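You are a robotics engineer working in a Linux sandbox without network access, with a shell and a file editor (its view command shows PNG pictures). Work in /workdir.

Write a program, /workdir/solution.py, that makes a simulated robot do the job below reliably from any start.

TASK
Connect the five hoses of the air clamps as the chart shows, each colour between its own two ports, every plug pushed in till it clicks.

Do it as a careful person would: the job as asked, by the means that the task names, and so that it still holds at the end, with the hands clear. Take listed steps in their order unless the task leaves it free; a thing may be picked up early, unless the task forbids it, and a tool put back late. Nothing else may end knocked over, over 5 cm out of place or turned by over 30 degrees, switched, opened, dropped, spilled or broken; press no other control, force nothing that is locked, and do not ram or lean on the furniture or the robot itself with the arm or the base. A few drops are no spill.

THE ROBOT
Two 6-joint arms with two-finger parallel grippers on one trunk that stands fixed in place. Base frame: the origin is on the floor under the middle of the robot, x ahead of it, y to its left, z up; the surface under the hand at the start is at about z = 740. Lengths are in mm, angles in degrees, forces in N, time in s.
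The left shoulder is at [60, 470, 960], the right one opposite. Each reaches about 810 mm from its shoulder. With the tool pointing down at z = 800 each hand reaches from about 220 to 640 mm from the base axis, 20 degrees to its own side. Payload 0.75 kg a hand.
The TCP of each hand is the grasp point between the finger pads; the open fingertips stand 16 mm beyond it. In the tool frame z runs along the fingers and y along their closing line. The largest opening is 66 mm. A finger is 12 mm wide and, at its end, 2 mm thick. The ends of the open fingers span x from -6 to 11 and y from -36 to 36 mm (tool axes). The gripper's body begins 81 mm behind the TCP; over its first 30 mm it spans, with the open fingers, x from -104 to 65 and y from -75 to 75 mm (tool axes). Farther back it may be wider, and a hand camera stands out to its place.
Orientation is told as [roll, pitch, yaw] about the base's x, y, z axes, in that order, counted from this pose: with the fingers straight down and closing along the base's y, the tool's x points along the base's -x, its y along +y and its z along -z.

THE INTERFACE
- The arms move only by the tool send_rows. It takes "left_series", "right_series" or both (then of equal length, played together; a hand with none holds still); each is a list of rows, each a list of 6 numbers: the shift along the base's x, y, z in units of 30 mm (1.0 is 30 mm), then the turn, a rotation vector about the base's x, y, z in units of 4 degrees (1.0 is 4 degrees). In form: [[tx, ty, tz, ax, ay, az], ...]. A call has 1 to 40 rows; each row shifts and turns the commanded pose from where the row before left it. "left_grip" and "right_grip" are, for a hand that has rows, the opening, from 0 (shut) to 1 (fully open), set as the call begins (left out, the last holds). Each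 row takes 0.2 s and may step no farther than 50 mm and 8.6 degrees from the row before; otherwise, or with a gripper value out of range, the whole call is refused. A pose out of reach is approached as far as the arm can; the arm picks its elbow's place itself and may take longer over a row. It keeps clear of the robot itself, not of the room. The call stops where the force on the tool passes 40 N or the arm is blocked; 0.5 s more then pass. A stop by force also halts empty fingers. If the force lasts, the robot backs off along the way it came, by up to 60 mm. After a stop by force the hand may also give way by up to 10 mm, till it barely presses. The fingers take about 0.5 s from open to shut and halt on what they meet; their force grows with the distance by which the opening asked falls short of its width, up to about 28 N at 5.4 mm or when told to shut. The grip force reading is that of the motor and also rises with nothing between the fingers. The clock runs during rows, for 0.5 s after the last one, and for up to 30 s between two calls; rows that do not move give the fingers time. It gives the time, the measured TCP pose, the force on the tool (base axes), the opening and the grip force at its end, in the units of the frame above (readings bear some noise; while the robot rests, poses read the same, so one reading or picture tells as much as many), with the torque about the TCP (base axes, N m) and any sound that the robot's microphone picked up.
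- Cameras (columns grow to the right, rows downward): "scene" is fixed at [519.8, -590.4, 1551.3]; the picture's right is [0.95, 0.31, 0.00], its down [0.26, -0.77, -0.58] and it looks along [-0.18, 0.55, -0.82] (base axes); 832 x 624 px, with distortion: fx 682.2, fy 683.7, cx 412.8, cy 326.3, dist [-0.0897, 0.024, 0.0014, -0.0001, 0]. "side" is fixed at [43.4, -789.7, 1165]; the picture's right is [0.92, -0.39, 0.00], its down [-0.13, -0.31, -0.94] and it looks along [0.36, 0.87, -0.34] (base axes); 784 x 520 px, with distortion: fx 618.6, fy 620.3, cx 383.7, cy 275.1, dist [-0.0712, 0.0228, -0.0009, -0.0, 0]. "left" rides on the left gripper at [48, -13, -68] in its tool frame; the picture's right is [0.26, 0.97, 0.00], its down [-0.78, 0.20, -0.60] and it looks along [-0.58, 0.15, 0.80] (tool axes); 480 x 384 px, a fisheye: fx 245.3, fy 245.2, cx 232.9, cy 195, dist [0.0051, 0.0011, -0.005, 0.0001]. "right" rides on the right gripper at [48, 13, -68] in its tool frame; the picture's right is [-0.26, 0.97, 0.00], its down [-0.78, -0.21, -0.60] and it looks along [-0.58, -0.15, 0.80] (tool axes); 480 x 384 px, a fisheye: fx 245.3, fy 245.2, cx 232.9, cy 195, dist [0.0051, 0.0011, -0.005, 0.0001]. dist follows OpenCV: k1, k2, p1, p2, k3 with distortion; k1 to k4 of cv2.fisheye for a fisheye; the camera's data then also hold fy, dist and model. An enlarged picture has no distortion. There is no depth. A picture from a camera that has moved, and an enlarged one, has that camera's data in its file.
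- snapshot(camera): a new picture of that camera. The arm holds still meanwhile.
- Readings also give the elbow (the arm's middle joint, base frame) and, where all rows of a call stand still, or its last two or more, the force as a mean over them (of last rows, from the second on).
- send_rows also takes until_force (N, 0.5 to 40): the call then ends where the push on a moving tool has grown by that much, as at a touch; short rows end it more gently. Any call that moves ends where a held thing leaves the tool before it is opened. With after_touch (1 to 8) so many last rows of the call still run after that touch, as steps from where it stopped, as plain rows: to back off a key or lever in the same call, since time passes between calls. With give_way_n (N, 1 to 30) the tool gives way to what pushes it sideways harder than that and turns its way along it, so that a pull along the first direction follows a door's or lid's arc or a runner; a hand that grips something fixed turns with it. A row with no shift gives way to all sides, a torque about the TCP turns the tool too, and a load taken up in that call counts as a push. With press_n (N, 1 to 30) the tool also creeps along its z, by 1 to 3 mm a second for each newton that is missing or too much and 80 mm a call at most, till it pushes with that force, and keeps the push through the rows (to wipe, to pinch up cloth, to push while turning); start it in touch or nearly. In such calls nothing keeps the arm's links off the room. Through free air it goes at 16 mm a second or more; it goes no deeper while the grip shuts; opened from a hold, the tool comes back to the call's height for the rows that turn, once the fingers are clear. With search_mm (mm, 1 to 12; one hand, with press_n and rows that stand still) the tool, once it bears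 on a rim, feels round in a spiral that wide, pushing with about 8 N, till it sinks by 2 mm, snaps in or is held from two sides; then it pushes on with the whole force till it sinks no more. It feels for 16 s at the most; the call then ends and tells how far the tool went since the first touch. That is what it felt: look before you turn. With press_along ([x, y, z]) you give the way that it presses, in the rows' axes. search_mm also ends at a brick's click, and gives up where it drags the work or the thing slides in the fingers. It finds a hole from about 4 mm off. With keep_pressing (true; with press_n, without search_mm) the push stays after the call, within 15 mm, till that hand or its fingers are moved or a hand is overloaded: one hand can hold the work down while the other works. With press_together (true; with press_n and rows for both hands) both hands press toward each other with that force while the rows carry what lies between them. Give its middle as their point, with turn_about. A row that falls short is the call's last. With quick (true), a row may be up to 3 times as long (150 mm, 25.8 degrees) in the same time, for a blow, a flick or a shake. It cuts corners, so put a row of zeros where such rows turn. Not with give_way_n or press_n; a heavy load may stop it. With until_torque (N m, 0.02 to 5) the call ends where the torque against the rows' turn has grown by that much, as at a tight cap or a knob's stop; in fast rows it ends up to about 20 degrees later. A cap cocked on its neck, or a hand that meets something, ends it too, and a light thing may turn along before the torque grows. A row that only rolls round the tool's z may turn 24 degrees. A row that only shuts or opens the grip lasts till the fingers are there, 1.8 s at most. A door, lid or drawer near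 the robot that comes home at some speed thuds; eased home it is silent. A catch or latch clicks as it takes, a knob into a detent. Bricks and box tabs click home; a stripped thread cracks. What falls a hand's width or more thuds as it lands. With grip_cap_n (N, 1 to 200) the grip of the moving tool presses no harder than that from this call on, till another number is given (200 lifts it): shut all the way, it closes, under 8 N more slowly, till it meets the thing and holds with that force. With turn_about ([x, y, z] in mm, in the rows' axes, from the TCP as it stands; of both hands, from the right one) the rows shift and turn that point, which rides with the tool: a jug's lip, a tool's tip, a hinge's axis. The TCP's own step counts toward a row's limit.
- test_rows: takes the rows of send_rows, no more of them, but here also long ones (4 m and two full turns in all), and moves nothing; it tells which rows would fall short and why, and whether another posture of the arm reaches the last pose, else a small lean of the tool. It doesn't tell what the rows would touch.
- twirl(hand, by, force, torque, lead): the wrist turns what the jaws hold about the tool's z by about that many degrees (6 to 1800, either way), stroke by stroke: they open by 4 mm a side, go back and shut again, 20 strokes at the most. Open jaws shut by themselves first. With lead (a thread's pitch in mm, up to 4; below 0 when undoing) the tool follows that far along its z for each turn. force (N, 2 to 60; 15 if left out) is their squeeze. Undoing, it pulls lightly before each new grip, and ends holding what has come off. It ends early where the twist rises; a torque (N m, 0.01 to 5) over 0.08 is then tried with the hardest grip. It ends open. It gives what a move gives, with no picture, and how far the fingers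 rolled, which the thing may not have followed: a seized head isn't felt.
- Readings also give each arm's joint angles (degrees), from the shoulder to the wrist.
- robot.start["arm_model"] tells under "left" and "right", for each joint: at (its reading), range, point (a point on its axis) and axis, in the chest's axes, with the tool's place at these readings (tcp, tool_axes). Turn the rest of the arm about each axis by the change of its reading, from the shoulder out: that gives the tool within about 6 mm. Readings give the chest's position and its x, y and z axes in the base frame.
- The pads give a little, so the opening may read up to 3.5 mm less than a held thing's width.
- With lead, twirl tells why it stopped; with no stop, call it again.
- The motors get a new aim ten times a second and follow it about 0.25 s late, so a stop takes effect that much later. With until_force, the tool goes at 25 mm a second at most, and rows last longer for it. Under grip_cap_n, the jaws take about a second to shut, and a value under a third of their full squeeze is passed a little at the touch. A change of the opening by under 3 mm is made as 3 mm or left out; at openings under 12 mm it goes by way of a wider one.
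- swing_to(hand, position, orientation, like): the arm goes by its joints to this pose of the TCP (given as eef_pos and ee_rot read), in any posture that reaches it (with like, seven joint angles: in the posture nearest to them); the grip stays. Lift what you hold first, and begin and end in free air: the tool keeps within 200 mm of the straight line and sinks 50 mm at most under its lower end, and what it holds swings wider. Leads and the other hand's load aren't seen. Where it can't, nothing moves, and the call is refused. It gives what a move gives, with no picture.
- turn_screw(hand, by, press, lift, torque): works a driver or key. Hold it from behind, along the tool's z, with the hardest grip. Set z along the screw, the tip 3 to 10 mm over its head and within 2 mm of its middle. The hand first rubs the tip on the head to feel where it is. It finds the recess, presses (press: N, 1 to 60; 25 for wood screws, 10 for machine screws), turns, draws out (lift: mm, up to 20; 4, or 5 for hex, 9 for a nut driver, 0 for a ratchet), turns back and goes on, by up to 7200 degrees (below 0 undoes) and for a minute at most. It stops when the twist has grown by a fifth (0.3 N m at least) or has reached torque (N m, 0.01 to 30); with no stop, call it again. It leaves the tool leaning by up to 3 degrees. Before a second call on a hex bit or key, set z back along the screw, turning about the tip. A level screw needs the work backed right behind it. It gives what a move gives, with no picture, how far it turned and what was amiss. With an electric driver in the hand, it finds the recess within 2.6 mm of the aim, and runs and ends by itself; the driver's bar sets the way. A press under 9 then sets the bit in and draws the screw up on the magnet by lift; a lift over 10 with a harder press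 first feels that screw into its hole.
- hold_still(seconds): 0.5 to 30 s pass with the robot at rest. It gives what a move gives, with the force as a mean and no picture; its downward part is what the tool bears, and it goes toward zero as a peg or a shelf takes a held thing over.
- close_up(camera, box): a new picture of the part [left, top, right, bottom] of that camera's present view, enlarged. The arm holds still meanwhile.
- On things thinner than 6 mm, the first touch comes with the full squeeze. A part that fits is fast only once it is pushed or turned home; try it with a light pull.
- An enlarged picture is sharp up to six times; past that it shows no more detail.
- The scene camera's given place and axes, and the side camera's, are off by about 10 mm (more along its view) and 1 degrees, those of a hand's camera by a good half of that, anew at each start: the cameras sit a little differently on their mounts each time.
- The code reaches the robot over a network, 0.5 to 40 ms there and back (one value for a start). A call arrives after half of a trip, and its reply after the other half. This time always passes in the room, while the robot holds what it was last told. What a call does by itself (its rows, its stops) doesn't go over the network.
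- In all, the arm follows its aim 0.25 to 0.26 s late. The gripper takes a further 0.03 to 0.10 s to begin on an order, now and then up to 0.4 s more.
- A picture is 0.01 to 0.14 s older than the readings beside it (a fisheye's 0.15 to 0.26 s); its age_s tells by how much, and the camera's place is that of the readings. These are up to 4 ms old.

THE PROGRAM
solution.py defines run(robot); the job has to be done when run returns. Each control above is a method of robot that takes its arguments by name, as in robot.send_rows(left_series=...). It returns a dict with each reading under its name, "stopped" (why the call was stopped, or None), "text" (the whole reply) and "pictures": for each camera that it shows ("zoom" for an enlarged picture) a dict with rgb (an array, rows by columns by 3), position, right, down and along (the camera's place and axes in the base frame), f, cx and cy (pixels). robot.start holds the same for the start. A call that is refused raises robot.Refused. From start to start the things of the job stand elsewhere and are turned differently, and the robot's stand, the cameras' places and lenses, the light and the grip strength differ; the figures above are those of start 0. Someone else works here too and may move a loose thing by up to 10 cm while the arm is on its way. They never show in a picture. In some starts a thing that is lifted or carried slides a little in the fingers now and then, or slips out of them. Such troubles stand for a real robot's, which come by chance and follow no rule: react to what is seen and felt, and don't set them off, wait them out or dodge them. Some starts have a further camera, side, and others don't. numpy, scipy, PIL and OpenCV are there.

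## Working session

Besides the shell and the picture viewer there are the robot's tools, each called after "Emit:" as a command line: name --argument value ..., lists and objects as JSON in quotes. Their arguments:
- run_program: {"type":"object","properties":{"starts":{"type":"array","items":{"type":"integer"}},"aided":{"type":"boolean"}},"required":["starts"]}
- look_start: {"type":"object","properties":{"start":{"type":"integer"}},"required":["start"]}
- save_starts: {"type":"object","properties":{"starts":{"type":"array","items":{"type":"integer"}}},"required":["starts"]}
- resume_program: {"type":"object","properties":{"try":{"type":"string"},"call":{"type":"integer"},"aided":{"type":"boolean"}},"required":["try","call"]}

Start 0 reads:
t: 0.0
left_eef_pos: [277.1, 84.3, 1069.6]
left_ee_rot: [1.0, 0.6, -0.3]
left_wrist_force: [-0.1, 0.3, -0.1]
left_moment: [0.0, 0.01, 0.0]
left_opening: 66.1
left_finger_force: 0.1
left_joint angles: [60.6, 18.1, 0.0, 63.7, 0.0, 99.4, 60.3]
left_elbow: [132.9, 339.0, 1226.9]
right_eef_pos: [319.9, -150.9, 1033.1]
right_ee_rot: [-0.7, 0.7, 0.3]
right_wrist_force: [0.5, 0.2, -0.2]
right_moment: [-0.02, 0.01, 0.03]
right_opening: 66.1
right_finger_force: 0.0
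right_joint angles: [50.8, 10.9, 0.0, 81.1, 0.1, 89.0, 50.5]
right_elbow: [133.1, -381.0, 1243.0]
chest position: [0.2, 0.1, 960.1]
chest axes: [[1.0, 0.0, 0.0], [0.0, 1.0, 0.0], [0.0, 0.0, 1.0]]
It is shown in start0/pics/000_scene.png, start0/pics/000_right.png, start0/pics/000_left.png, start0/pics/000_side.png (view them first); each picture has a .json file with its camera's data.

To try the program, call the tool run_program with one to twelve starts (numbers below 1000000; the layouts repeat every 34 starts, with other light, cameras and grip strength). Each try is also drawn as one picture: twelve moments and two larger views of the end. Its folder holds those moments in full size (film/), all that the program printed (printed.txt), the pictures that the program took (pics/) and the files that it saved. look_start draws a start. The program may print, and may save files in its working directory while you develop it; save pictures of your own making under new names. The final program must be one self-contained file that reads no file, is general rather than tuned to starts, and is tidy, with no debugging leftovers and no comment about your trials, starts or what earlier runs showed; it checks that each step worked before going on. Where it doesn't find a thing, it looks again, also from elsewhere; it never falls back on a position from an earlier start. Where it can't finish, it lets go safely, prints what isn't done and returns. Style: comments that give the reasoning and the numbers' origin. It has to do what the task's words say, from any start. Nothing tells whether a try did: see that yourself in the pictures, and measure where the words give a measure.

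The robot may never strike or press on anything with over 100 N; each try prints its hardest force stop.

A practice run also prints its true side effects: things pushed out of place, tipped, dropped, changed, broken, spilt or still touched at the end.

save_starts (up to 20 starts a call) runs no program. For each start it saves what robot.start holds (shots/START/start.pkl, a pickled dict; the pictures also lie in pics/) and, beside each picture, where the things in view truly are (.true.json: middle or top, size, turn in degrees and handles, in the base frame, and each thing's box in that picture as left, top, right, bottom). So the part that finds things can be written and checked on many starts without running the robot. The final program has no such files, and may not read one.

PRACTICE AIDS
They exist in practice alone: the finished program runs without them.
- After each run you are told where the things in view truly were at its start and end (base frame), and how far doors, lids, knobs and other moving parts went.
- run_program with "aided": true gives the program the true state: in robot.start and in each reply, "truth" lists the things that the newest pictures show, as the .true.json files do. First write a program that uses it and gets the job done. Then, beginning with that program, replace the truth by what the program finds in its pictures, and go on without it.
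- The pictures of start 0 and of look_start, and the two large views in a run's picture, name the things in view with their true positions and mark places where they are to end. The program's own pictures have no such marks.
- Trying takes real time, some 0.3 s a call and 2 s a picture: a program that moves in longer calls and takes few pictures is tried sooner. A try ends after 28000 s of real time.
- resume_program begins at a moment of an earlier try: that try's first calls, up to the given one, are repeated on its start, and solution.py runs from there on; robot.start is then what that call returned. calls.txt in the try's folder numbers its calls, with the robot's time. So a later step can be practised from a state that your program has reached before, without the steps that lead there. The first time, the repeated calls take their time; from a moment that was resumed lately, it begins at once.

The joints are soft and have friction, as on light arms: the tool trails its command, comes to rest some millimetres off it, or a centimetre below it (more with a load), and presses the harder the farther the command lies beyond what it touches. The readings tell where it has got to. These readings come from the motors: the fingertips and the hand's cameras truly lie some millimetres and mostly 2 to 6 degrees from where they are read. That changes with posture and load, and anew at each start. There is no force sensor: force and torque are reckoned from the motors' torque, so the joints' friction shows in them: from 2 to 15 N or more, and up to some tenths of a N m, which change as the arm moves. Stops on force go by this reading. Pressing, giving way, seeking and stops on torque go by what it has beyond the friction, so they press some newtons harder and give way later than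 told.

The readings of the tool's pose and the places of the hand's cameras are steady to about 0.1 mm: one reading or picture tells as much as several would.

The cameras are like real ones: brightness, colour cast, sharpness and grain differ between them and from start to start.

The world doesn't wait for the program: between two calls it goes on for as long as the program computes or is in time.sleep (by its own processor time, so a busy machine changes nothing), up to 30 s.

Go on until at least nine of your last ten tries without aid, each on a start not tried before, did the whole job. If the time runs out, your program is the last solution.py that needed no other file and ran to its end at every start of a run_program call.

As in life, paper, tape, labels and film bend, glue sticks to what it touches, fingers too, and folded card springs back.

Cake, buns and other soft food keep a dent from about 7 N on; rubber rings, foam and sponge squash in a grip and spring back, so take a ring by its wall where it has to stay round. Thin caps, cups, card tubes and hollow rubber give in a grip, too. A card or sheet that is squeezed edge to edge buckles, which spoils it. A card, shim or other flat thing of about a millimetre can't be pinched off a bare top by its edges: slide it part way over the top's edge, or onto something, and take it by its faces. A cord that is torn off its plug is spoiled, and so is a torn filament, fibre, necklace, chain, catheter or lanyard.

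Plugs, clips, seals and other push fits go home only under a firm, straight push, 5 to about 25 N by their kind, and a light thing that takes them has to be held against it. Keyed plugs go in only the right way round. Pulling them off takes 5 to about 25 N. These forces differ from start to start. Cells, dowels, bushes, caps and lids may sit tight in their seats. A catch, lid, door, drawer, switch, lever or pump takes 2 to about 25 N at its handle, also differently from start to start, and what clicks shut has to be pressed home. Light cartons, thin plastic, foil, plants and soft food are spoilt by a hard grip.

```bash
cd /workdir; ls -laR . | head -50; for f in start0/pics/*.json; do echo $f; cat $f; echo; done; nproc; python3 -V
```

```text
.:
total 16
drwxr-xr-x  4 agent agent 4096 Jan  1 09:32 .
drwxr-xr-x 22 root  root  4096 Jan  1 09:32 ..
drwxr-xr-x  2 agent agent 4096 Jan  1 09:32 pics
drwxr-xr-x  3 agent agent 4096 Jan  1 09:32 start0

./pics:
total 8
drwxr-xr-x 2 agent agent 4096 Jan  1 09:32 .
drwxr-xr-x 4 agent agent 4096 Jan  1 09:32 ..

./start0:
total 12
drwxr-xr-x 3 agent agent 4096 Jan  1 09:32 .
drwxr-xr-x 4 agent agent 4096 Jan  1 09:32 ..
drwxr-xr-x 2 agent agent 4096 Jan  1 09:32 pics

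./start0/pics:
total 1908
drwxr-xr-x 2 agent agent   4096 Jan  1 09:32 .
drwxr-xr-x 3 agent agent   4096 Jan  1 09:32 ..
-rw-r--r-- 1 agent agent    269 Jan  1  1970 000_left.json
-rw-r--r-- 1 agent agent 255994 Jan  1  1970 000_left.png
-rw-r--r-- 1 agent agent    271 Jan  1  1970 000_right.json
-rw-r--r-- 1 agent agent 294086 Jan  1  1970 000_right.png
-rw-r--r-- 1 agent agent    274 Jan  1  1970 000_scene.json
-rw-r--r-- 1 agent agent 853488 Jan  1  1970 000_scene.png
-rw-r--r-- 1 agent agent    271 Jan  1  1970 000_side.json
-rw-r--r-- 1 agent agent 519706 Jan  1  1970 000_side.png
start0/pics/000_left.json
{"position": [229.7, 70.4, 1136.8], "right": [-0.2491, 0.9682, 0.0209], "down": [0.7822, 0.1883, 0.594], "along": [0.5712, 0.1643, -0.8042], "f": 245.3, "cx": 232.9, "cy": 195.0, "fy": 245.2, "dist": [0.0051, 0.0011, -0.005, 0.0001], "model": "fisheye", "age_s": 0.177}
start0/pics/000_right.json
{"position": [272.8, -136.7, 1102.5], "right": [0.2525, 0.9675, -0.0139], "down": [0.7829, -0.1958, 0.5906], "along": [0.5687, -0.16, -0.8068], "f": 245.3, "cx": 232.9, "cy": 195.0, "fy": 245.2, "dist": [0.0051, 0.0011, -0.005, 0.0001], "model": "fisheye", "age_s": 0.16}
start0/pics/000_scene.json
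{"position": [519.8, -590.4, 1551.3], "right": [0.9493, 0.3144, 0.0], "down": [0.2563, -0.7738, -0.5792], "along": [-0.1821, 0.5499, -0.8152], "f": 682.2, "cx": 412.8, "cy": 326.3, "fy": 683.7, "dist": [-0.0897, 0.024, 0.0014, -0.0001, 0], "model": "radial", "age_s": 0.021}
start0/pics/000_side.json
{"position": [43.4, -789.7, 1165.0], "right": [0.922, -0.3873, 0.0], "down": [-0.1311, -0.3121, -0.941], "along": [0.3644, 0.8675, -0.3385], "f": 618.6, "cx": 383.7, "cy": 275.1, "fy": 620.3, "dist": [-0.0712, 0.0228, -0.0009, -0.0, 0], "model": "radial", "age_s": 0.024}
2
Python 3.13.15
```

View /workdir/start0/pics/000_scene.png

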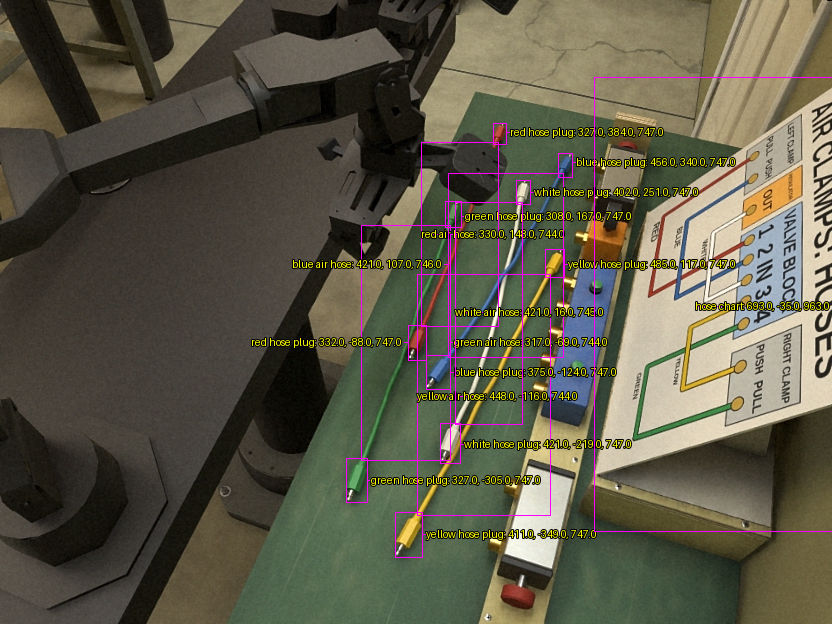

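View /workdir/start0/pics/000_right.png

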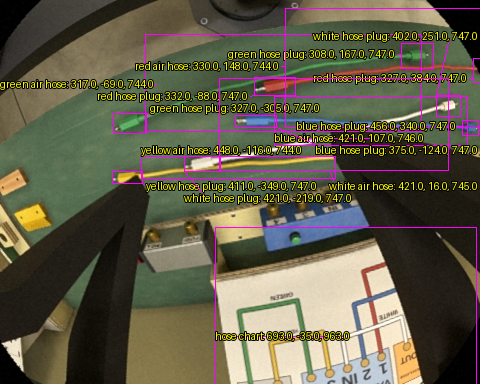

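View /workdir/start0/pics/000_left.png

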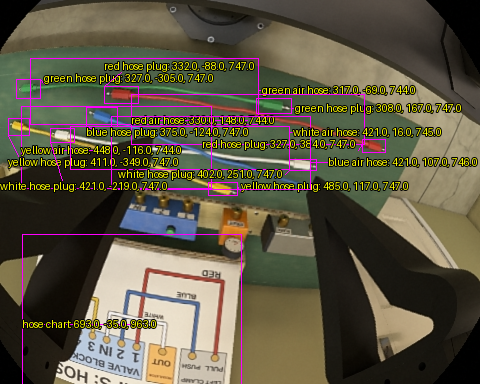

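View /workdir/start0/pics/000_side.png

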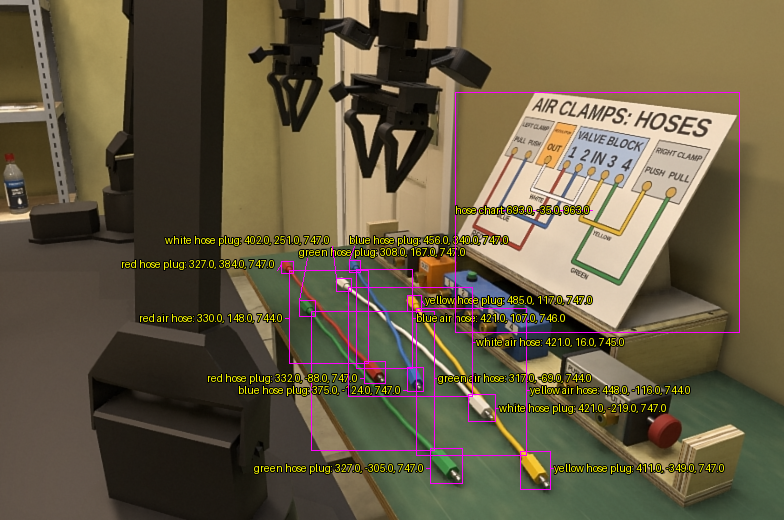

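Emit:
save_starts --starts '[0,1,2,3,4,5,6,7,8,9,10,11,12,13,14,15,16,17,18,19]'

```text
shots/0: start.pkl, pics/000_scene.true.json, pics/000_right.true.json, pics/000_left.true.json, pics/000_side.true.json
shots/1: start.pkl, pics/000_scene.true.json, pics/000_right.true.json, pics/000_left.true.json, pics/000_side.true.json
shots/2: start.pkl, pics/000_scene.true.json, pics/000_right.true.json, pics/000_left.true.json, pics/000_side.true.json
shots/3: start.pkl, pics/000_scene.true.json, pics/000_right.true.json, pics/000_left.true.json, pics/000_side.true.json
shots/4: start.pkl, pics/000_scene.true.json, pics/000_right.true.json, pics/000_left.true.json, pics/000_side.true.json
shots/5: start.pkl, pics/000_scene.true.json, pics/000_right.true.json, pics/000_left.true.json, pics/000_side.true.json
shots/6: start.pkl, pics/000_scene.true.json, pics/000_right.true.json, pics/000_left.true.json, pics/000_side.true.json
shots/7: start.pkl, pics/000_scene.true.json, pics/000_right.true.json, pics/000_left.true.json, pics/000_side.true.json
shots/8: start.pkl, pics/000_scene.true.json, pics/000_right.true.json, pics/000_left.true.json, pics/000_side.true.json
shots/9: start.pkl, pics/000_scene.true.json, pics/000_right.true.json, pics/000_left.true.json, pics/000_side.true.json
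shots/10: start.pkl, pics/000_scene.true.json, pics/000_right.true.json, pics/000_left.true.json, pics/000_side.true.json
shots/11: start.pkl, pics/000_scene.true.json, pics/000_right.true.json, pics/000_left.true.json, pics/000_side.true.json
shots/12: start.pkl, pics/000_scene.true.json, pics/000_right.true.json, pics/000_left.true.json, pics/000_side.true.json
shots/13: start.pkl, pics/000_scene.true.json, pics/000_right.true.json, pics/000_left.true.json, pics/000_side.true.json
shots/14: start.pkl, pics/000_scene.true.json, pics/000_right.true.json, pics/000_left.true.json, pics/000_side.true.json
shots/15: start.pkl, pics/000_scene.true.json, pics/000_right.true.json, pics/000_left.true.json, pics/000_side.true.json
shots/16: start.pkl, pics/000_scene.true.json, pics/000_right.true.json, pics/000_left.true.json, pics/000_side.true.json
shots/17: start.pkl, pics/000_scene.true.json, pics/000_right.true.json, pics/000_left.true.json, pics/000_side.true.json
shots/18: start.pkl, pics/000_scene.true.json, pics/000_right.true.json, pics/000_left.true.json, pics/000_side.true.json
shots/19: start.pkl, pics/000_scene.true.json, pics/000_right.true.json, pics/000_left.true.json, pics/000_side.true.json
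```

Emit:
look_start --start 1

```text
t: 0.0
left_eef_pos: [340.4, 92.8, 989.8]
left_ee_rot: [1.0, 0.8, -0.2]
left_wrist_force: [0.3, 0.2, 0.6]
left_moment: [0.05, 0.02, -0.01]
left_opening: 66.0
left_finger_force: 0.0
left_joint angles: [53.3, 23.8, 0.0, 70.2, 0.1, 87.3, 53.1]
left_elbow: [165.1, 328.9, 1211.1]
right_eef_pos: [305.5, -179.5, 1076.2]
right_ee_rot: [-1.0, 0.7, 0.1]
right_wrist_force: [0.4, -0.6, -0.7]
right_moment: [0.01, 0.01, 0.01]
right_opening: 66.0
right_finger_force: 0.1
right_joint angles: [49.9, 5.0, 0.0, 80.8, -0.1, 95.4, 49.8]
right_elbow: [114.9, -405.0, 1254.1]
chest position: [0.1, -0.0, 960.0]
chest axes: [[1.0, 0.0, 0.0], [0.0, 1.0, 0.0], [0.0, 0.0, 1.0]]
pictures: runs/002_start1/pics/000_scene.png, runs/002_start1/pics/000_right.png, runs/002_start1/pics/000_left.png, runs/002_start1/pics/000_side.png
```

Emit:
save_starts --starts '[20,21,22,23,24,25,26,27,28,29,30,31,32,33]'

```text
shots/20: start.pkl, pics/000_scene.true.json, pics/000_right.true.json, pics/000_left.true.json, pics/000_side.true.json
shots/21: start.pkl, pics/000_scene.true.json, pics/000_right.true.json, pics/000_left.true.json, pics/000_side.true.json
shots/22: start.pkl, pics/000_scene.true.json, pics/000_right.true.json, pics/000_left.true.json, pics/000_side.true.json
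shots/23: start.pkl, pics/000_scene.true.json, pics/000_right.true.json, pics/000_left.true.json, pics/000_side.true.json
shots/24: start.pkl, pics/000_scene.true.json, pics/000_right.true.json, pics/000_left.true.json, pics/000_side.true.json
shots/25: start.pkl, pics/000_scene.true.json, pics/000_right.true.json, pics/000_left.true.json, pics/000_side.true.json
shots/26: start.pkl, pics/000_scene.true.json, pics/000_right.true.json, pics/000_left.true.json, pics/000_side.true.json
shots/27: start.pkl, pics/000_scene.true.json, pics/000_right.true.json, pics/000_left.true.json, pics/000_side.true.json
shots/28: start.pkl, pics/000_scene.true.json, pics/000_right.true.json, pics/000_left.true.json, pics/000_side.true.json
shots/29: start.pkl, pics/000_scene.true.json, pics/000_right.true.json, pics/000_left.true.json, pics/000_side.true.json
shots/30: start.pkl, pics/000_scene.true.json, pics/000_right.true.json, pics/000_left.true.json, pics/000_side.true.json
shots/31: start.pkl, pics/000_scene.true.json, pics/000_right.true.json, pics/000_left.true.json, pics/000_side.true.json
shots/32: start.pkl, pics/000_scene.true.json, pics/000_right.true.json, pics/000_left.true.json, pics/000_side.true.json
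shots/33: start.pkl, pics/000_scene.true.json, pics/000_right.true.json, pics/000_left.true.json, pics/000_side.true.json
```

```bash
cd /workdir; ls shots/0 shots/0/pics; cat shots/0/pics/000_scene.true.json; python3 -c "
import pickle
s=pickle.load(open('shots/0/start.pkl','rb'))
for k,v in s.items():
    if k=='pictures':
        for c,p in v.items(): print(c,{a:(b if a!='rgb' else b.shape) for a,b in p.items()})
    else: print(k,':',v)
"; pip list 2>/dev/null
```

```text
shots/0:
pics
start.pkl

shots/0/pics:
000_left.json
000_left.png
000_left.true.json
000_right.json
000_right.png
000_right.true.json
000_scene.json
000_scene.png
000_scene.true.json
000_side.json
000_side.png
000_side.true.json
{"time_s": 0.0, "things": [{"name": "green air hose", "centre": [317.0, -69.0, 744.0], "corners": [[309.0, 141.0, 747.0], [326.0, -279.0, 747.0], [326.0, -279.0, 747.0], [309.0, 141.0, 747.0]], "top_z": 748.0, "box": [361, 225, 450, 460]}, {"name": "green hose plug", "centre": [308.0, 167.0, 747.0], "size": [15.0, 17.0, 56.0], "yaw": -44.0, "tilt": 90, "foot_top_z": [740.0, 755.0], "box": [445, 201, 461, 227]}, {"name": "green hose plug", "centre": [327.0, -305.0, 747.0], "size": [15.0, 17.0, 56.0], "yaw": 23.0, "tilt": 90, "foot_top_z": [740.0, 755.0], "box": [346, 458, 367, 502]}, {"name": "red air hose", "centre": [330.0, 148.0, 744.0], "corners": [[328.0, 358.0, 747.0], [332.0, -62.0, 747.0], [332.0, -62.0, 747.0], [328.0, 358.0, 747.0]], "top_z": 748.0, "box": [421, 142, 498, 326]}, {"name": "red hose plug", "centre": [327.0, 384.0, 747.0], "size": [15.0, 17.0, 56.0], "yaw": -35.0, "tilt": 90, "foot_top_z": [740.0, 755.0], "box": [493, 123, 506, 144]}, {"name": "red hose plug", "centre": [332.0, -88.0, 747.0], "size": [15.0, 17.0, 56.0], "yaw": -88.0, "tilt": 90, "foot_top_z":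 [740.0, 755.0], "box": [408, 325, 426, 360]}, {"name": "yellow air hose", "centre": [448.0, -116.0, 744.0], "corners": [[415.0, -323.0, 747.0], [415.0, -323.0, 747.0], [481.0, 92.0, 747.0], [481.0, 92.0, 747.0]], "top_z": 748.0, "box": [417, 274, 550, 515]}, {"name": "yellow hose plug", "centre": [485.0, 117.0, 747.0], "size": [15.0, 17.0, 56.0], "yaw": 136.0, "tilt": 90, "foot_top_z": [740.0, 755.0], "box": [545, 249, 564, 277]}, {"name": "yellow hose plug", "centre": [411.0, -349.0, 747.0], "size": [15.0, 17.0, 56.0], "yaw": 114.0, "tilt": 90, "foot_top_z": [740.0, 755.0], "box": [395, 512, 422, 557]}, {"name": "blue air hose", "centre": [421.0, 107.0, 746.0], "corners": [[381.0, -99.0, 747.0], [381.0, -99.0, 747.0], [453.0, 314.0, 747.0], [453.0, 314.0, 747.0]], "top_z": 749.0, "box": [448, 173, 563, 357]}, {"name": "blue hose plug", "centre": [456.0, 340.0, 747.0], "size": [15.0, 17.0, 56.0], "yaw": 71.0, "tilt": 90, "foot_top_z": [740.0, 755.0], "box": [558, 153, 572, 177]}, {"name": "blue hose plug", "centre": [375.0, -124.0, 747.0], "size": [15.0, 17.0, 56.0], "yaw": -20.0, "tilt": 90, "foot_top_z": [740.0, 755.0], "box": [426, 355, 450, 389]}, {"name": "white air hose", "centre": [421.0, 16.0, 745.0], "corners": [[404.0, 225.0, 747.0], [422.0, -193.0, 747.0], [422.0, -193.0, 747.0], [404.0, 225.0, 747.0]], "top_z": 748.0, "box": [455, 202, 522, 424]}, {"name": "white hose plug", "centre": [402.0, 251.0, 747.0], "size": [15.0, 17.0, 56.0], "yaw": 4.0, "tilt": 90, "foot_top_z": [736.0, 759.0], "box": [516, 180, 530, 204]}, {"name": "white hose plug", "centre": [421.0, -219.0, 747.0], "size": [15.0, 17.0, 56.0], "yaw": 178.0, "tilt": 90, "foot_top_z": [736.0, 759.0], "box": [440, 423, 460, 463]}, {"name": "hose chart", "centre": [693.0, -35.0, 963.0], "size": [420.0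, 193.0, 265.0], "yaw": -90.0, "tilt": 0, "foot_top_z": [830.0, 1095.0], "box": [594, 77, 850, 531]}]}stopped : None
text : t: 0.0
left_eef_pos: [277.1, 84.3, 1069.6]
left_ee_rot: [1.0, 0.6, -0.3]
left_wrist_force: [-0.1, 0.3, -0.1]
left_moment: [0.0, 0.01, 0.0]
left_opening: 66.1
left_finger_force: 0.1
left_joint angles: [60.6, 18.1, 0.0, 63.7, 0.0, 99.4, 60.3]
left_elbow: [132.9, 339.0, 1226.9]
right_eef_pos: [319.9, -150.9, 1033.1]
right_ee_rot: [-0.7, 0.7, 0.3]
right_wrist_force: [0.5, 0.2, -0.2]
right_moment: [-0.02, 0.01, 0.03]
right_opening: 66.1
right_finger_force: 0.0
right_joint angles: [50.8, 10.9, 0.0, 81.1, 0.1, 89.0, 50.5]
right_elbow: [133.1, -381.0, 1243.0]
chest position: [0.2, 0.1, 960.1]
chest axes: [[1.0, 0.0, 0.0], [0.0, 1.0, 0.0], [0.0, 0.0, 1.0]]
t : 0.0
left_eef_pos : [277.1, 84.3, 1069.6]
left_ee_rot : [1.0, 0.6, -0.3]
left_wrist_force : [-0.1, 0.3, -0.1]
left_moment : [0.0, 0.01, 0.0]
left_opening : 66.1
left_finger_force : 0.1
left_joint angles : [60.6, 18.1, 0.0, 63.7, 0.0, 99.4, 60.3]
left_elbow : [132.9, 339.0, 1226.9]
right_eef_pos : [319.9, -150.9, 1033.1]
right_ee_rot : [-0.7, 0.7, 0.3]
right_wrist_force : [0.5, 0.2, -0.2]
right_moment : [-0.02, 0.01, 0.03]
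right_opening : 66.1
right_finger_force : 0.0
right_joint angles : [50.8, 10.9, 0.0, 81.1, 0.1, 89.0, 50.5]
right_elbow : [133.1, -381.0, 1243.0]
chest position : [0.2, 0.1, 960.1]
chest axes : [[1.0, 0.0, 0.0], [0.0, 1.0, 0.0], [0.0, 0.0, 1.0]]
scene {'position': array([ 519.8, -590.4, 1551.3]), 'right': array([0.9493, 0.3144, 0.    ]), 'down': array([ 0.2563, -0.7738, -0.5792]), 'along': array([-0.1821,  0.5499, -0.8152]), 'f': 682.2, 'cx': 412.8, 'cy': 326.3, 'fy': 683.7, 'dist': array([-0.0897,  0.024 ,  0.0014, -0.0001,  0.    ]), 'model': 'radial', 'age_s': 0.021, 'rgb': (624, 832, 3)}
right {'position': array([ 272.8, -136.7, 1102.5]), 'right': array([ 0.2525,  0.9675, -0.0139]), 'down': array([ 0.7829, -0.1958,  0.5906]), 'along': array([ 0.5687, -0.16  , -0.8068]), 'f': 245.3, 'cx': 232.9, 'cy': 195.0, 'fy': 245.2, 'dist': array([ 0.0051,  0.0011, -0.005 ,  0.0001]), 'model': 'fisheye', 'age_s': 0.16, 'rgb': (384, 480, 3)}
left {'position': array([ 229.7,   70.4, 1136.8]), 'right': array([-0.2491,  0.9682,  0.0209]), 'down': array([0.7822, 0.1883, 0.594 ]), 'along': array([ 0.5712,  0.1643, -0.8042]), 'f': 245.3, 'cx': 232.9, 'cy': 195.0, 'fy': 245.2, 'dist': array([ 0.0051,  0.0011, -0.005 ,  0.0001]), 'model': 'fisheye', 'age_s': 0.177, 'rgb': (384, 480, 3)}
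side {'position': array([  43.4, -789.7, 1165. ]), 'right': array([ 0.922 , -0.3873,  0.    ]), 'down': array([-0.1311, -0.3121, -0.941 ]), 'along': array([ 0.3644,  0.8675, -0.3385]), 'f': 618.6, 'cx': 383.7, 'cy': 275.1, 'fy': 620.3, 'dist': array([-0.0712,  0.0228, -0.0009, -0.    ,  0.    ]), 'model': 'radial', 'age_s': 0.024, 'rgb': (520, 784, 3)}
arm_model : {'left': {'at': [60.63, 18.1, 0.0, 63.67, 0.01, 99.42, 60.26], 'range': [[-175.0, 175.0], [-104.0, 70.0], [0.0, 0.0], [2.0, 178.0], [-175.0, 175.0], [-105.0, 126.0], [-175.0, 175.0]], 'point': [[60.0, 470.0, -48.1], [60.0, 470.0, 0.0], [60.0, 470.0, 0.0], [133.5, 339.4, 266.6], [230.6, 166.9, 295.2], [279.1, 80.7, 309.5], [278.0, 82.6, 204.8]], 'axis': [[0.0, 0.0, -1.0], [0.8715, 0.4904, 0.0], [0.0, 0.0, 0.0], [0.8715, 0.4904, 0.0], [-0.4854, 0.8625, -0.143], [0.8715, 0.4904, -0.0002], [0.0104, -0.0181, 0.9998]], 'slides': [False, False, False, False, False, False, False], 'tcp': [277.1, 84.3, 109.8], 'tool_axes': [[-0.9999, 0.0056, 0.0097], [0.0058, 0.9998, 0.018], [-0.0096, 0.0181, -0.9998]]}, 'right': {'at': [50.82, 10.93, 0.0, 81.09, 0.08, 89.02, 50.49], 'range': [[-175.0, 175.0], [-104.0, 70.0], [0.0, 0.0], [2.0, 178.0], [-175.0, 175.0], [-105.0, 126.0], [-175.0, 175.0]], 'point': [[60.0, -470.0, -48.0], [60.0, -470.0, 0.0], [60.0, -470.0, 0.0], [132.9, -380.6, 283.3], [259.1, -225.6, 276.2], [322.3, -148.2, 272.7], [321.0, -149.5, 168.0]], 'axis': [[0.0, 0.0, 1.0], [-0.7752, 0.6317, 0.0], [0.0, 0.0, 0.0], [-0.7752, 0.6317, 0.0], [0.6314, 0.7747, -0.0352], [-0.7751, 0.6318, 0.0014], [-0.0125, -0.0131, -0.9998]], 'slides': [False, False, False, False, False, False, False], 'tcp': [319.9, -150.8, 73.0], 'tool_axes': [[-0.9999, -0.0049, 0.0118], [-0.0051, 0.9999, -0.0131], [-0.0117, -0.0131, -0.9998]]}}
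```

```bash
cd /workdir; mkdir -p tmp; cat > montage.py <<'E'
import sys,cv2,numpy as np
def montage(ims,cols,scale=1.0):
    ims=[cv2.resize(i,None,fx=scale,fy=scale,interpolation=cv2.INTER_AREA if scale<1 else cv2.INTER_CUBIC) for i in ims]
    h=max(i.shape[0] for i in ims); w=max(i.shape[1] for i in ims)
    rows=(len(ims)+cols-1)//cols
    out=np.zeros((rows*h,cols*w,3),np.uint8)
    for k,i in enumerate(ims):
        out[(k//cols)*h:(k//cols)*h+i.shape[0],(k%cols)*w:(k%cols)*w+i.shape[1]]=i
    return out
if __name__=='__main__':
    out,cols,scale=sys.argv[1],int(sys.argv[2]),float(sys.argv[3])
    ims=[]
    for f in sys.argv[4:]:
        i=cv2.imread(f); cv2.putText(i,f[-28:],(5,20),0,0.6,(255,0,255),2); ims.append(i)
    cv2.imwrite(out,montage(ims,cols,scale))
E
python3 - <<'E'
import pickle,cv2
from montage import montage
ims=[]
for s in range(34):
    d=pickle.load(open(f'shots/{s}/start.pkl','rb'))
    p=d['pictures']
    print(s,list(p),d['left_eef_pos'],d['right_eef_pos'],p['scene']['position'],p['scene']['along'],p['scene']['rgb'].shape,p['scene']['f'], p['left']['rgb'].shape,p['left']['f'],p['left']['model'], d['chest position'], d['arm_model']['left']['point'][1])
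    i=p['scene']['rgb'][:,:,::-1].copy(); cv2.putText(i,str(s),(5,30),0,1,(255,0,255),2); ims.append(i)
for k in range(0,34,6): cv2.imwrite(f'tmp/m{k//6}.png',montage(ims[k:k+6],3,0.8))
E
```

```text
0 ['scene', 'right', 'left', 'side'] [277.1, 84.3, 1069.6] [319.9, -150.9, 1033.1] [ 519.8 -590.4 1551.3] [-0.1821  0.5499 -0.8152] (624, 832, 3) 682.2 (384, 480, 3) 245.3 fisheye [0.2, 0.1, 960.1] [60.0, 470.0, 0.0]
1 ['scene', 'right', 'left', 'side'] [340.4, 92.8, 989.8] [305.5, -179.5, 1076.2] [ 487.7 -594.8 1636.7] [-0.1009  0.4749 -0.8742] (624, 832, 3) 701.5 (384, 480, 3) 245.3 fisheye [0.1, -0.0, 960.0] [60.0, 470.0, 0.0]
2 ['scene', 'right', 'left', 'side'] [322.4, 146.2, 1018.4] [328.9, -126.9, 990.7] [ 637.4  686.5 1432.8] [-0.2772 -0.6815 -0.6773] (624, 832, 3) 660.5 (384, 480, 3) 245.3 fisheye [0.1, 0.1, 960.0] [60.0, 470.0, 0.0]
3 ['scene', 'right', 'left', 'side'] [322.1, 145.8, 1045.4] [311.0, -168.9, 1080.4] [ 122.5  846.3 1133. ] [ 0.2647 -0.9092 -0.3214] (624, 832, 3) 684.6 (384, 480, 3) 245.3 fisheye [-0.2, 0.1, 959.8] [60.0, 470.0, 0.0]
4 ['scene', 'right', 'left', 'side'] [293.0, 200.0, 1118.8] [276.4, -83.4, 1047.5] [ 206.2 -580.7 1437.1] [ 0.2619  0.7009 -0.6634] (624, 832, 3) 675.3 (384, 480, 3) 245.3 fisheye [-0.1, -0.1, 959.9] [60.0, 470.0, 0.0]
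5 ['scene', 'right', 'left', 'side'] [275.1, 90.7, 1063.8] [324.6, -138.8, 1012.5] [ 379.8  680.5 1474.2] [-0.0846 -0.6882 -0.7206] (624, 832, 3) 646.5 (384, 480, 3) 245.3 fisheye [0.2, 0.1, 959.9] [60.0, 470.0, 0.0]
6 ['scene', 'right', 'left', 'side'] [357.9, 217.6, 1044.8] [276.8, -83.2, 1060.9] [   2.7  760.3 1251.3] [ 0.384  -0.7906 -0.4771] (624, 832, 3) 772.4 (384, 480, 3) 245.3 fisheye [0.0, -0.0, 959.9] [60.0, 470.0, 0.0]
7 ['scene', 'right', 'left', 'side'] [319.9, 150.1, 1020.1] [338.6, -97.6, 1018.1] [ 660.6  638.7 1439.1] [-0.3119 -0.6301 -0.7111] (624, 832, 3) 685.4 (384, 480, 3) 245.3 fisheye [-0.2, 0.1, 960.0] [60.0, 470.0, 0.0]
8 ['scene', 'right', 'left', 'side'] [346.5, 67.2, 989.2] [355.2, -220.2, 1037.0] [ 615.4 -743.9 1454.7] [-0.3147  0.6587 -0.6834] (624, 832, 3) 738.7 (384, 480, 3) 245.3 fisheye [0.2, 0.0, 959.9] [60.0, 470.0, 0.0]
9 ['scene', 'right', 'left', 'side'] [330.4, 126.2, 1030.2] [363.1, -206.2, 1020.2] [ 642.  -667.7 1500.1] [-0.2858  0.6176 -0.7328] (624, 832, 3) 719.9 (384, 480, 3) 245.3 fisheye [0.1, 0.0, 959.9] [60.0, 470.0, 0.0]
10 ['scene', 'right', 'left', 'side'] [347.1, 233.6, 1075.4] [332.1, -118.9, 990.4] [ 394.4  754.5 1431.3] [-0.1022 -0.7279 -0.678 ] (624, 832, 3) 641.0 (384, 480, 3) 245.3 fisheye [-0.0, -0.1, 959.9] [60.0, 470.0, 0.0]
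11 ['scene', 'right', 'left', 'side'] [272.0, 98.5, 1068.3] [404.0, -227.2, 1019.4] [  81.9 -848.  1154. ] [ 0.3565  0.8514 -0.3848] (624, 832, 3) 737.6 (384, 480, 3) 245.3 fisheye [-0.1, 0.0, 960.0] [60.0, 470.0, 0.0]
12 ['scene', 'right', 'left', 'side'] [276.0, 89.1, 1060.9] [268.3, -106.6, 1076.5] [ 191.1  804.6 1080.5] [ 0.1955 -0.9507 -0.2408] (624, 832, 3) 744.9 (384, 480, 3) 245.3 fisheye [0.1, -0.1, 960.0] [60.0, 470.0, 0.0]
13 ['scene', 'right', 'left', 'side'] [277.6, 83.5, 1062.2] [308.0, -174.4, 1095.9] [ 274.3 -676.4 1527.6] [ 0.127   0.6449 -0.7536] (624, 832, 3) 732.5 (384, 480, 3) 245.3 fisheye [-0.1, 0.1, 960.0] [60.0, 470.0, 0.0]
14 ['scene', 'right', 'left', 'side'] [374.2, 276.2, 1093.5] [343.4, -76.7, 989.5] [ 178.6  985.6 1112.2] [ 0.1796 -0.938  -0.2965] (624, 832, 3) 695.5 (384, 480, 3) 245.3 fisheye [-0.1, 0.1, 960.0] [60.0, 470.0, 0.0]
15 ['scene', 'right', 'left', 'side'] [334.7, 114.4, 1031.2] [404.2, -227.7, 1021.2] [  95.6 -803.  1385.3] [ 0.2475  0.7359 -0.6302] (624, 832, 3) 693.6 (384, 480, 3) 245.3 fisheye [0.1, 0.0, 960.0] [60.0, 470.0, 0.0]
16 ['scene', 'right', 'left', 'side'] [319.4, 152.6, 1065.7] [380.7, -170.9, 990.6] [  55.   840.2 1246.6] [ 0.2901 -0.8434 -0.4523] (624, 832, 3) 753.8 (384, 480, 3) 245.3 fisheye [-0.1, -0.1, 959.8] [60.0, 470.0, 0.0]
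17 ['scene', 'right', 'left', 'side'] [301.9, 184.7, 1071.4] [337.1, -103.1, 990.0] [ 122.7  928.2 1106.5] [ 0.3107 -0.9084 -0.2797] (624, 832, 3) 722.8 (384, 480, 3) 245.3 fisheye [0.1, 0.1, 960.0] [60.0, 470.0, 0.0]
18 ['scene', 'right', 'left', 'side'] [360.7, 211.9, 1052.3] [331.0, -121.7, 1018.8] [ 156.9  897.1 1206.1] [ 0.2483 -0.8807 -0.4034] (624, 832, 3) 664.7 (384, 480, 3) 245.3 fisheye [-0.0, 0.0, 960.0] [60.0, 470.0, 0.0]
19 ['scene', 'right', 'left', 'side'] [333.0, 117.6, 990.1] [321.7, -146.3, 1054.7] [ 617.8  594.3 1526.5] [-0.2425 -0.5712 -0.7842] (624, 832, 3) 655.6 (384, 480, 3) 245.3 fisheye [0.1, 0.2, 960.0] [60.0, 470.0, 0.0]
20 ['scene', 'right', 'left', 'side'] [266.2, 114.5, 1080.0] [367.5, -198.2, 1015.6] [ 163.1  690.8 1371.4] [ 0.2697 -0.7614 -0.5895] (624, 832, 3) 658.9 (384, 480, 3) 245.3 fisheye [-0.1, 0.2, 960.0] [60.0, 470.0, 0.0]
21 ['scene', 'right', 'left', 'side'] [279.4, 74.0, 1044.0] [368.1, -196.1, 990.7] [ 408.6  582.5 1488.1] [-0.1185 -0.6505 -0.7502] (624, 832, 3) 658.9 (384, 480, 3) 245.3 fisheye [-0.0, 0.2, 960.0] [60.0, 470.0, 0.0]
22 ['scene', 'right', 'left', 'side'] [334.6, 114.0, 990.4] [315.5, -159.5, 1066.0] [ 520.2  635.2 1495.1] [-0.1763 -0.6437 -0.7447] (624, 832, 3) 688.2 (384, 480, 3) 245.3 fisheye [0.0, 0.1, 960.1] [60.0, 470.0, 0.0]
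23 ['scene', 'right', 'left', 'side'] [333.1, 117.3, 990.2] [319.6, -150.3, 1035.6] [ 657.7  496.3 1546.5] [-0.2962 -0.5187 -0.802 ] (624, 832, 3) 660.6 (384, 480, 3) 245.3 fisheye [0.0, 0.1, 960.0] [60.0, 470.0, 0.0]
24 ['scene', 'right', 'left', 'side'] [332.1, 254.2, 1060.8] [343.2, -82.0, 1040.3] [ 240.1 -578.8 1450.8] [ 0.2039  0.7219 -0.6613] (624, 832, 3) 740.6 (384, 480, 3) 245.3 fisheye [0.1, 0.0, 960.2] [60.0, 470.0, 0.0]
25 ['scene', 'right', 'left', 'side'] [323.1, 143.8, 990.9] [331.9, -119.7, 1041.4] [ 625.3 -511.3 1509.4] [-0.3189  0.538  -0.7803] (624, 832, 3) 716.0 (384, 480, 3) 245.3 fisheye [-0.1, -0.1, 960.2] [60.0, 470.0, 0.0]
26 ['scene', 'right', 'left', 'side'] [334.0, 298.9, 1103.0] [348.3, -45.5, 989.0] [-184.6 -354.7 1510. ] [ 0.5492  0.4998 -0.6697] (624, 832, 3) 787.7 (384, 480, 3) 245.3 fisheye [0.0, -0.1, 960.1] [60.0, 470.0, 0.0]
27 ['scene', 'right', 'left', 'side'] [321.1, 148.6, 1021.0] [316.9, -156.2, 1022.2] [ 656.7  533.6 1541.2] [-0.2816 -0.5343 -0.797 ] (624, 832, 3) 680.1 (384, 480, 3) 245.3 fisheye [-0.0, 0.1, 960.0] [60.0, 470.0, 0.0]
28 ['scene', 'right', 'left', 'side'] [320.9, 149.7, 1013.3] [262.6, -120.5, 1080.0] [  60.4  838.1 1131.5] [ 0.2596 -0.9043 -0.339 ] (624, 832, 3) 765.7 (384, 480, 3) 245.3 fisheye [-0.0, -0.0, 959.9] [60.0, 470.0, 0.0]
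29 ['scene', 'right', 'left', 'side'] [342.9, 82.7, 989.9] [385.1, -270.4, 1077.1] [  61.9 -786.4 1359.4] [ 0.3965  0.6899 -0.6057] (624, 832, 3) 753.9 (384, 480, 3) 245.3 fisheye [-0.2, 0.1, 960.1] [60.0, 470.0, 0.0]
30 ['scene', 'right', 'left', 'side'] [325.4, 138.6, 990.7] [324.4, -139.5, 1050.1] [ 175.6  892.9 1115.7] [ 0.1929 -0.9314 -0.3087] (624, 832, 3) 680.3 (384, 480, 3) 245.3 fisheye [-0.0, 0.0, 960.2] [60.0, 470.0, 0.0]
31 ['scene', 'right', 'left', 'side'] [273.3, 95.5, 1069.0] [299.5, -189.0, 1099.9] [  66.4  762.9 1193.9] [ 0.3062 -0.8761 -0.3723] (624, 832, 3) 705.9 (384, 480, 3) 245.3 fisheye [-0.1, -0.1, 959.9] [60.0, 470.0, 0.0]
32 ['scene', 'right', 'left', 'side'] [311.6, 169.1, 1107.6] [327.7, -132.1, 1020.5] [ 340.3  702.9 1464.4] [ 0.0703 -0.7171 -0.6934] (624, 832, 3) 682.0 (384, 480, 3) 245.3 fisheye [0.0, -0.1, 960.0] [60.0, 470.0, 0.0]
33 ['scene', 'right', 'left', 'side'] [386.1, 250.2, 1056.8] [338.4, -97.7, 1019.2] [ 657.1  701.9 1472. ] [-0.2888 -0.6441 -0.7083] (624, 832, 3) 698.1 (384, 480, 3) 245.3 fisheye [-0.2, -0.1, 960.0] [60.0, 470.0, 0.0]
```

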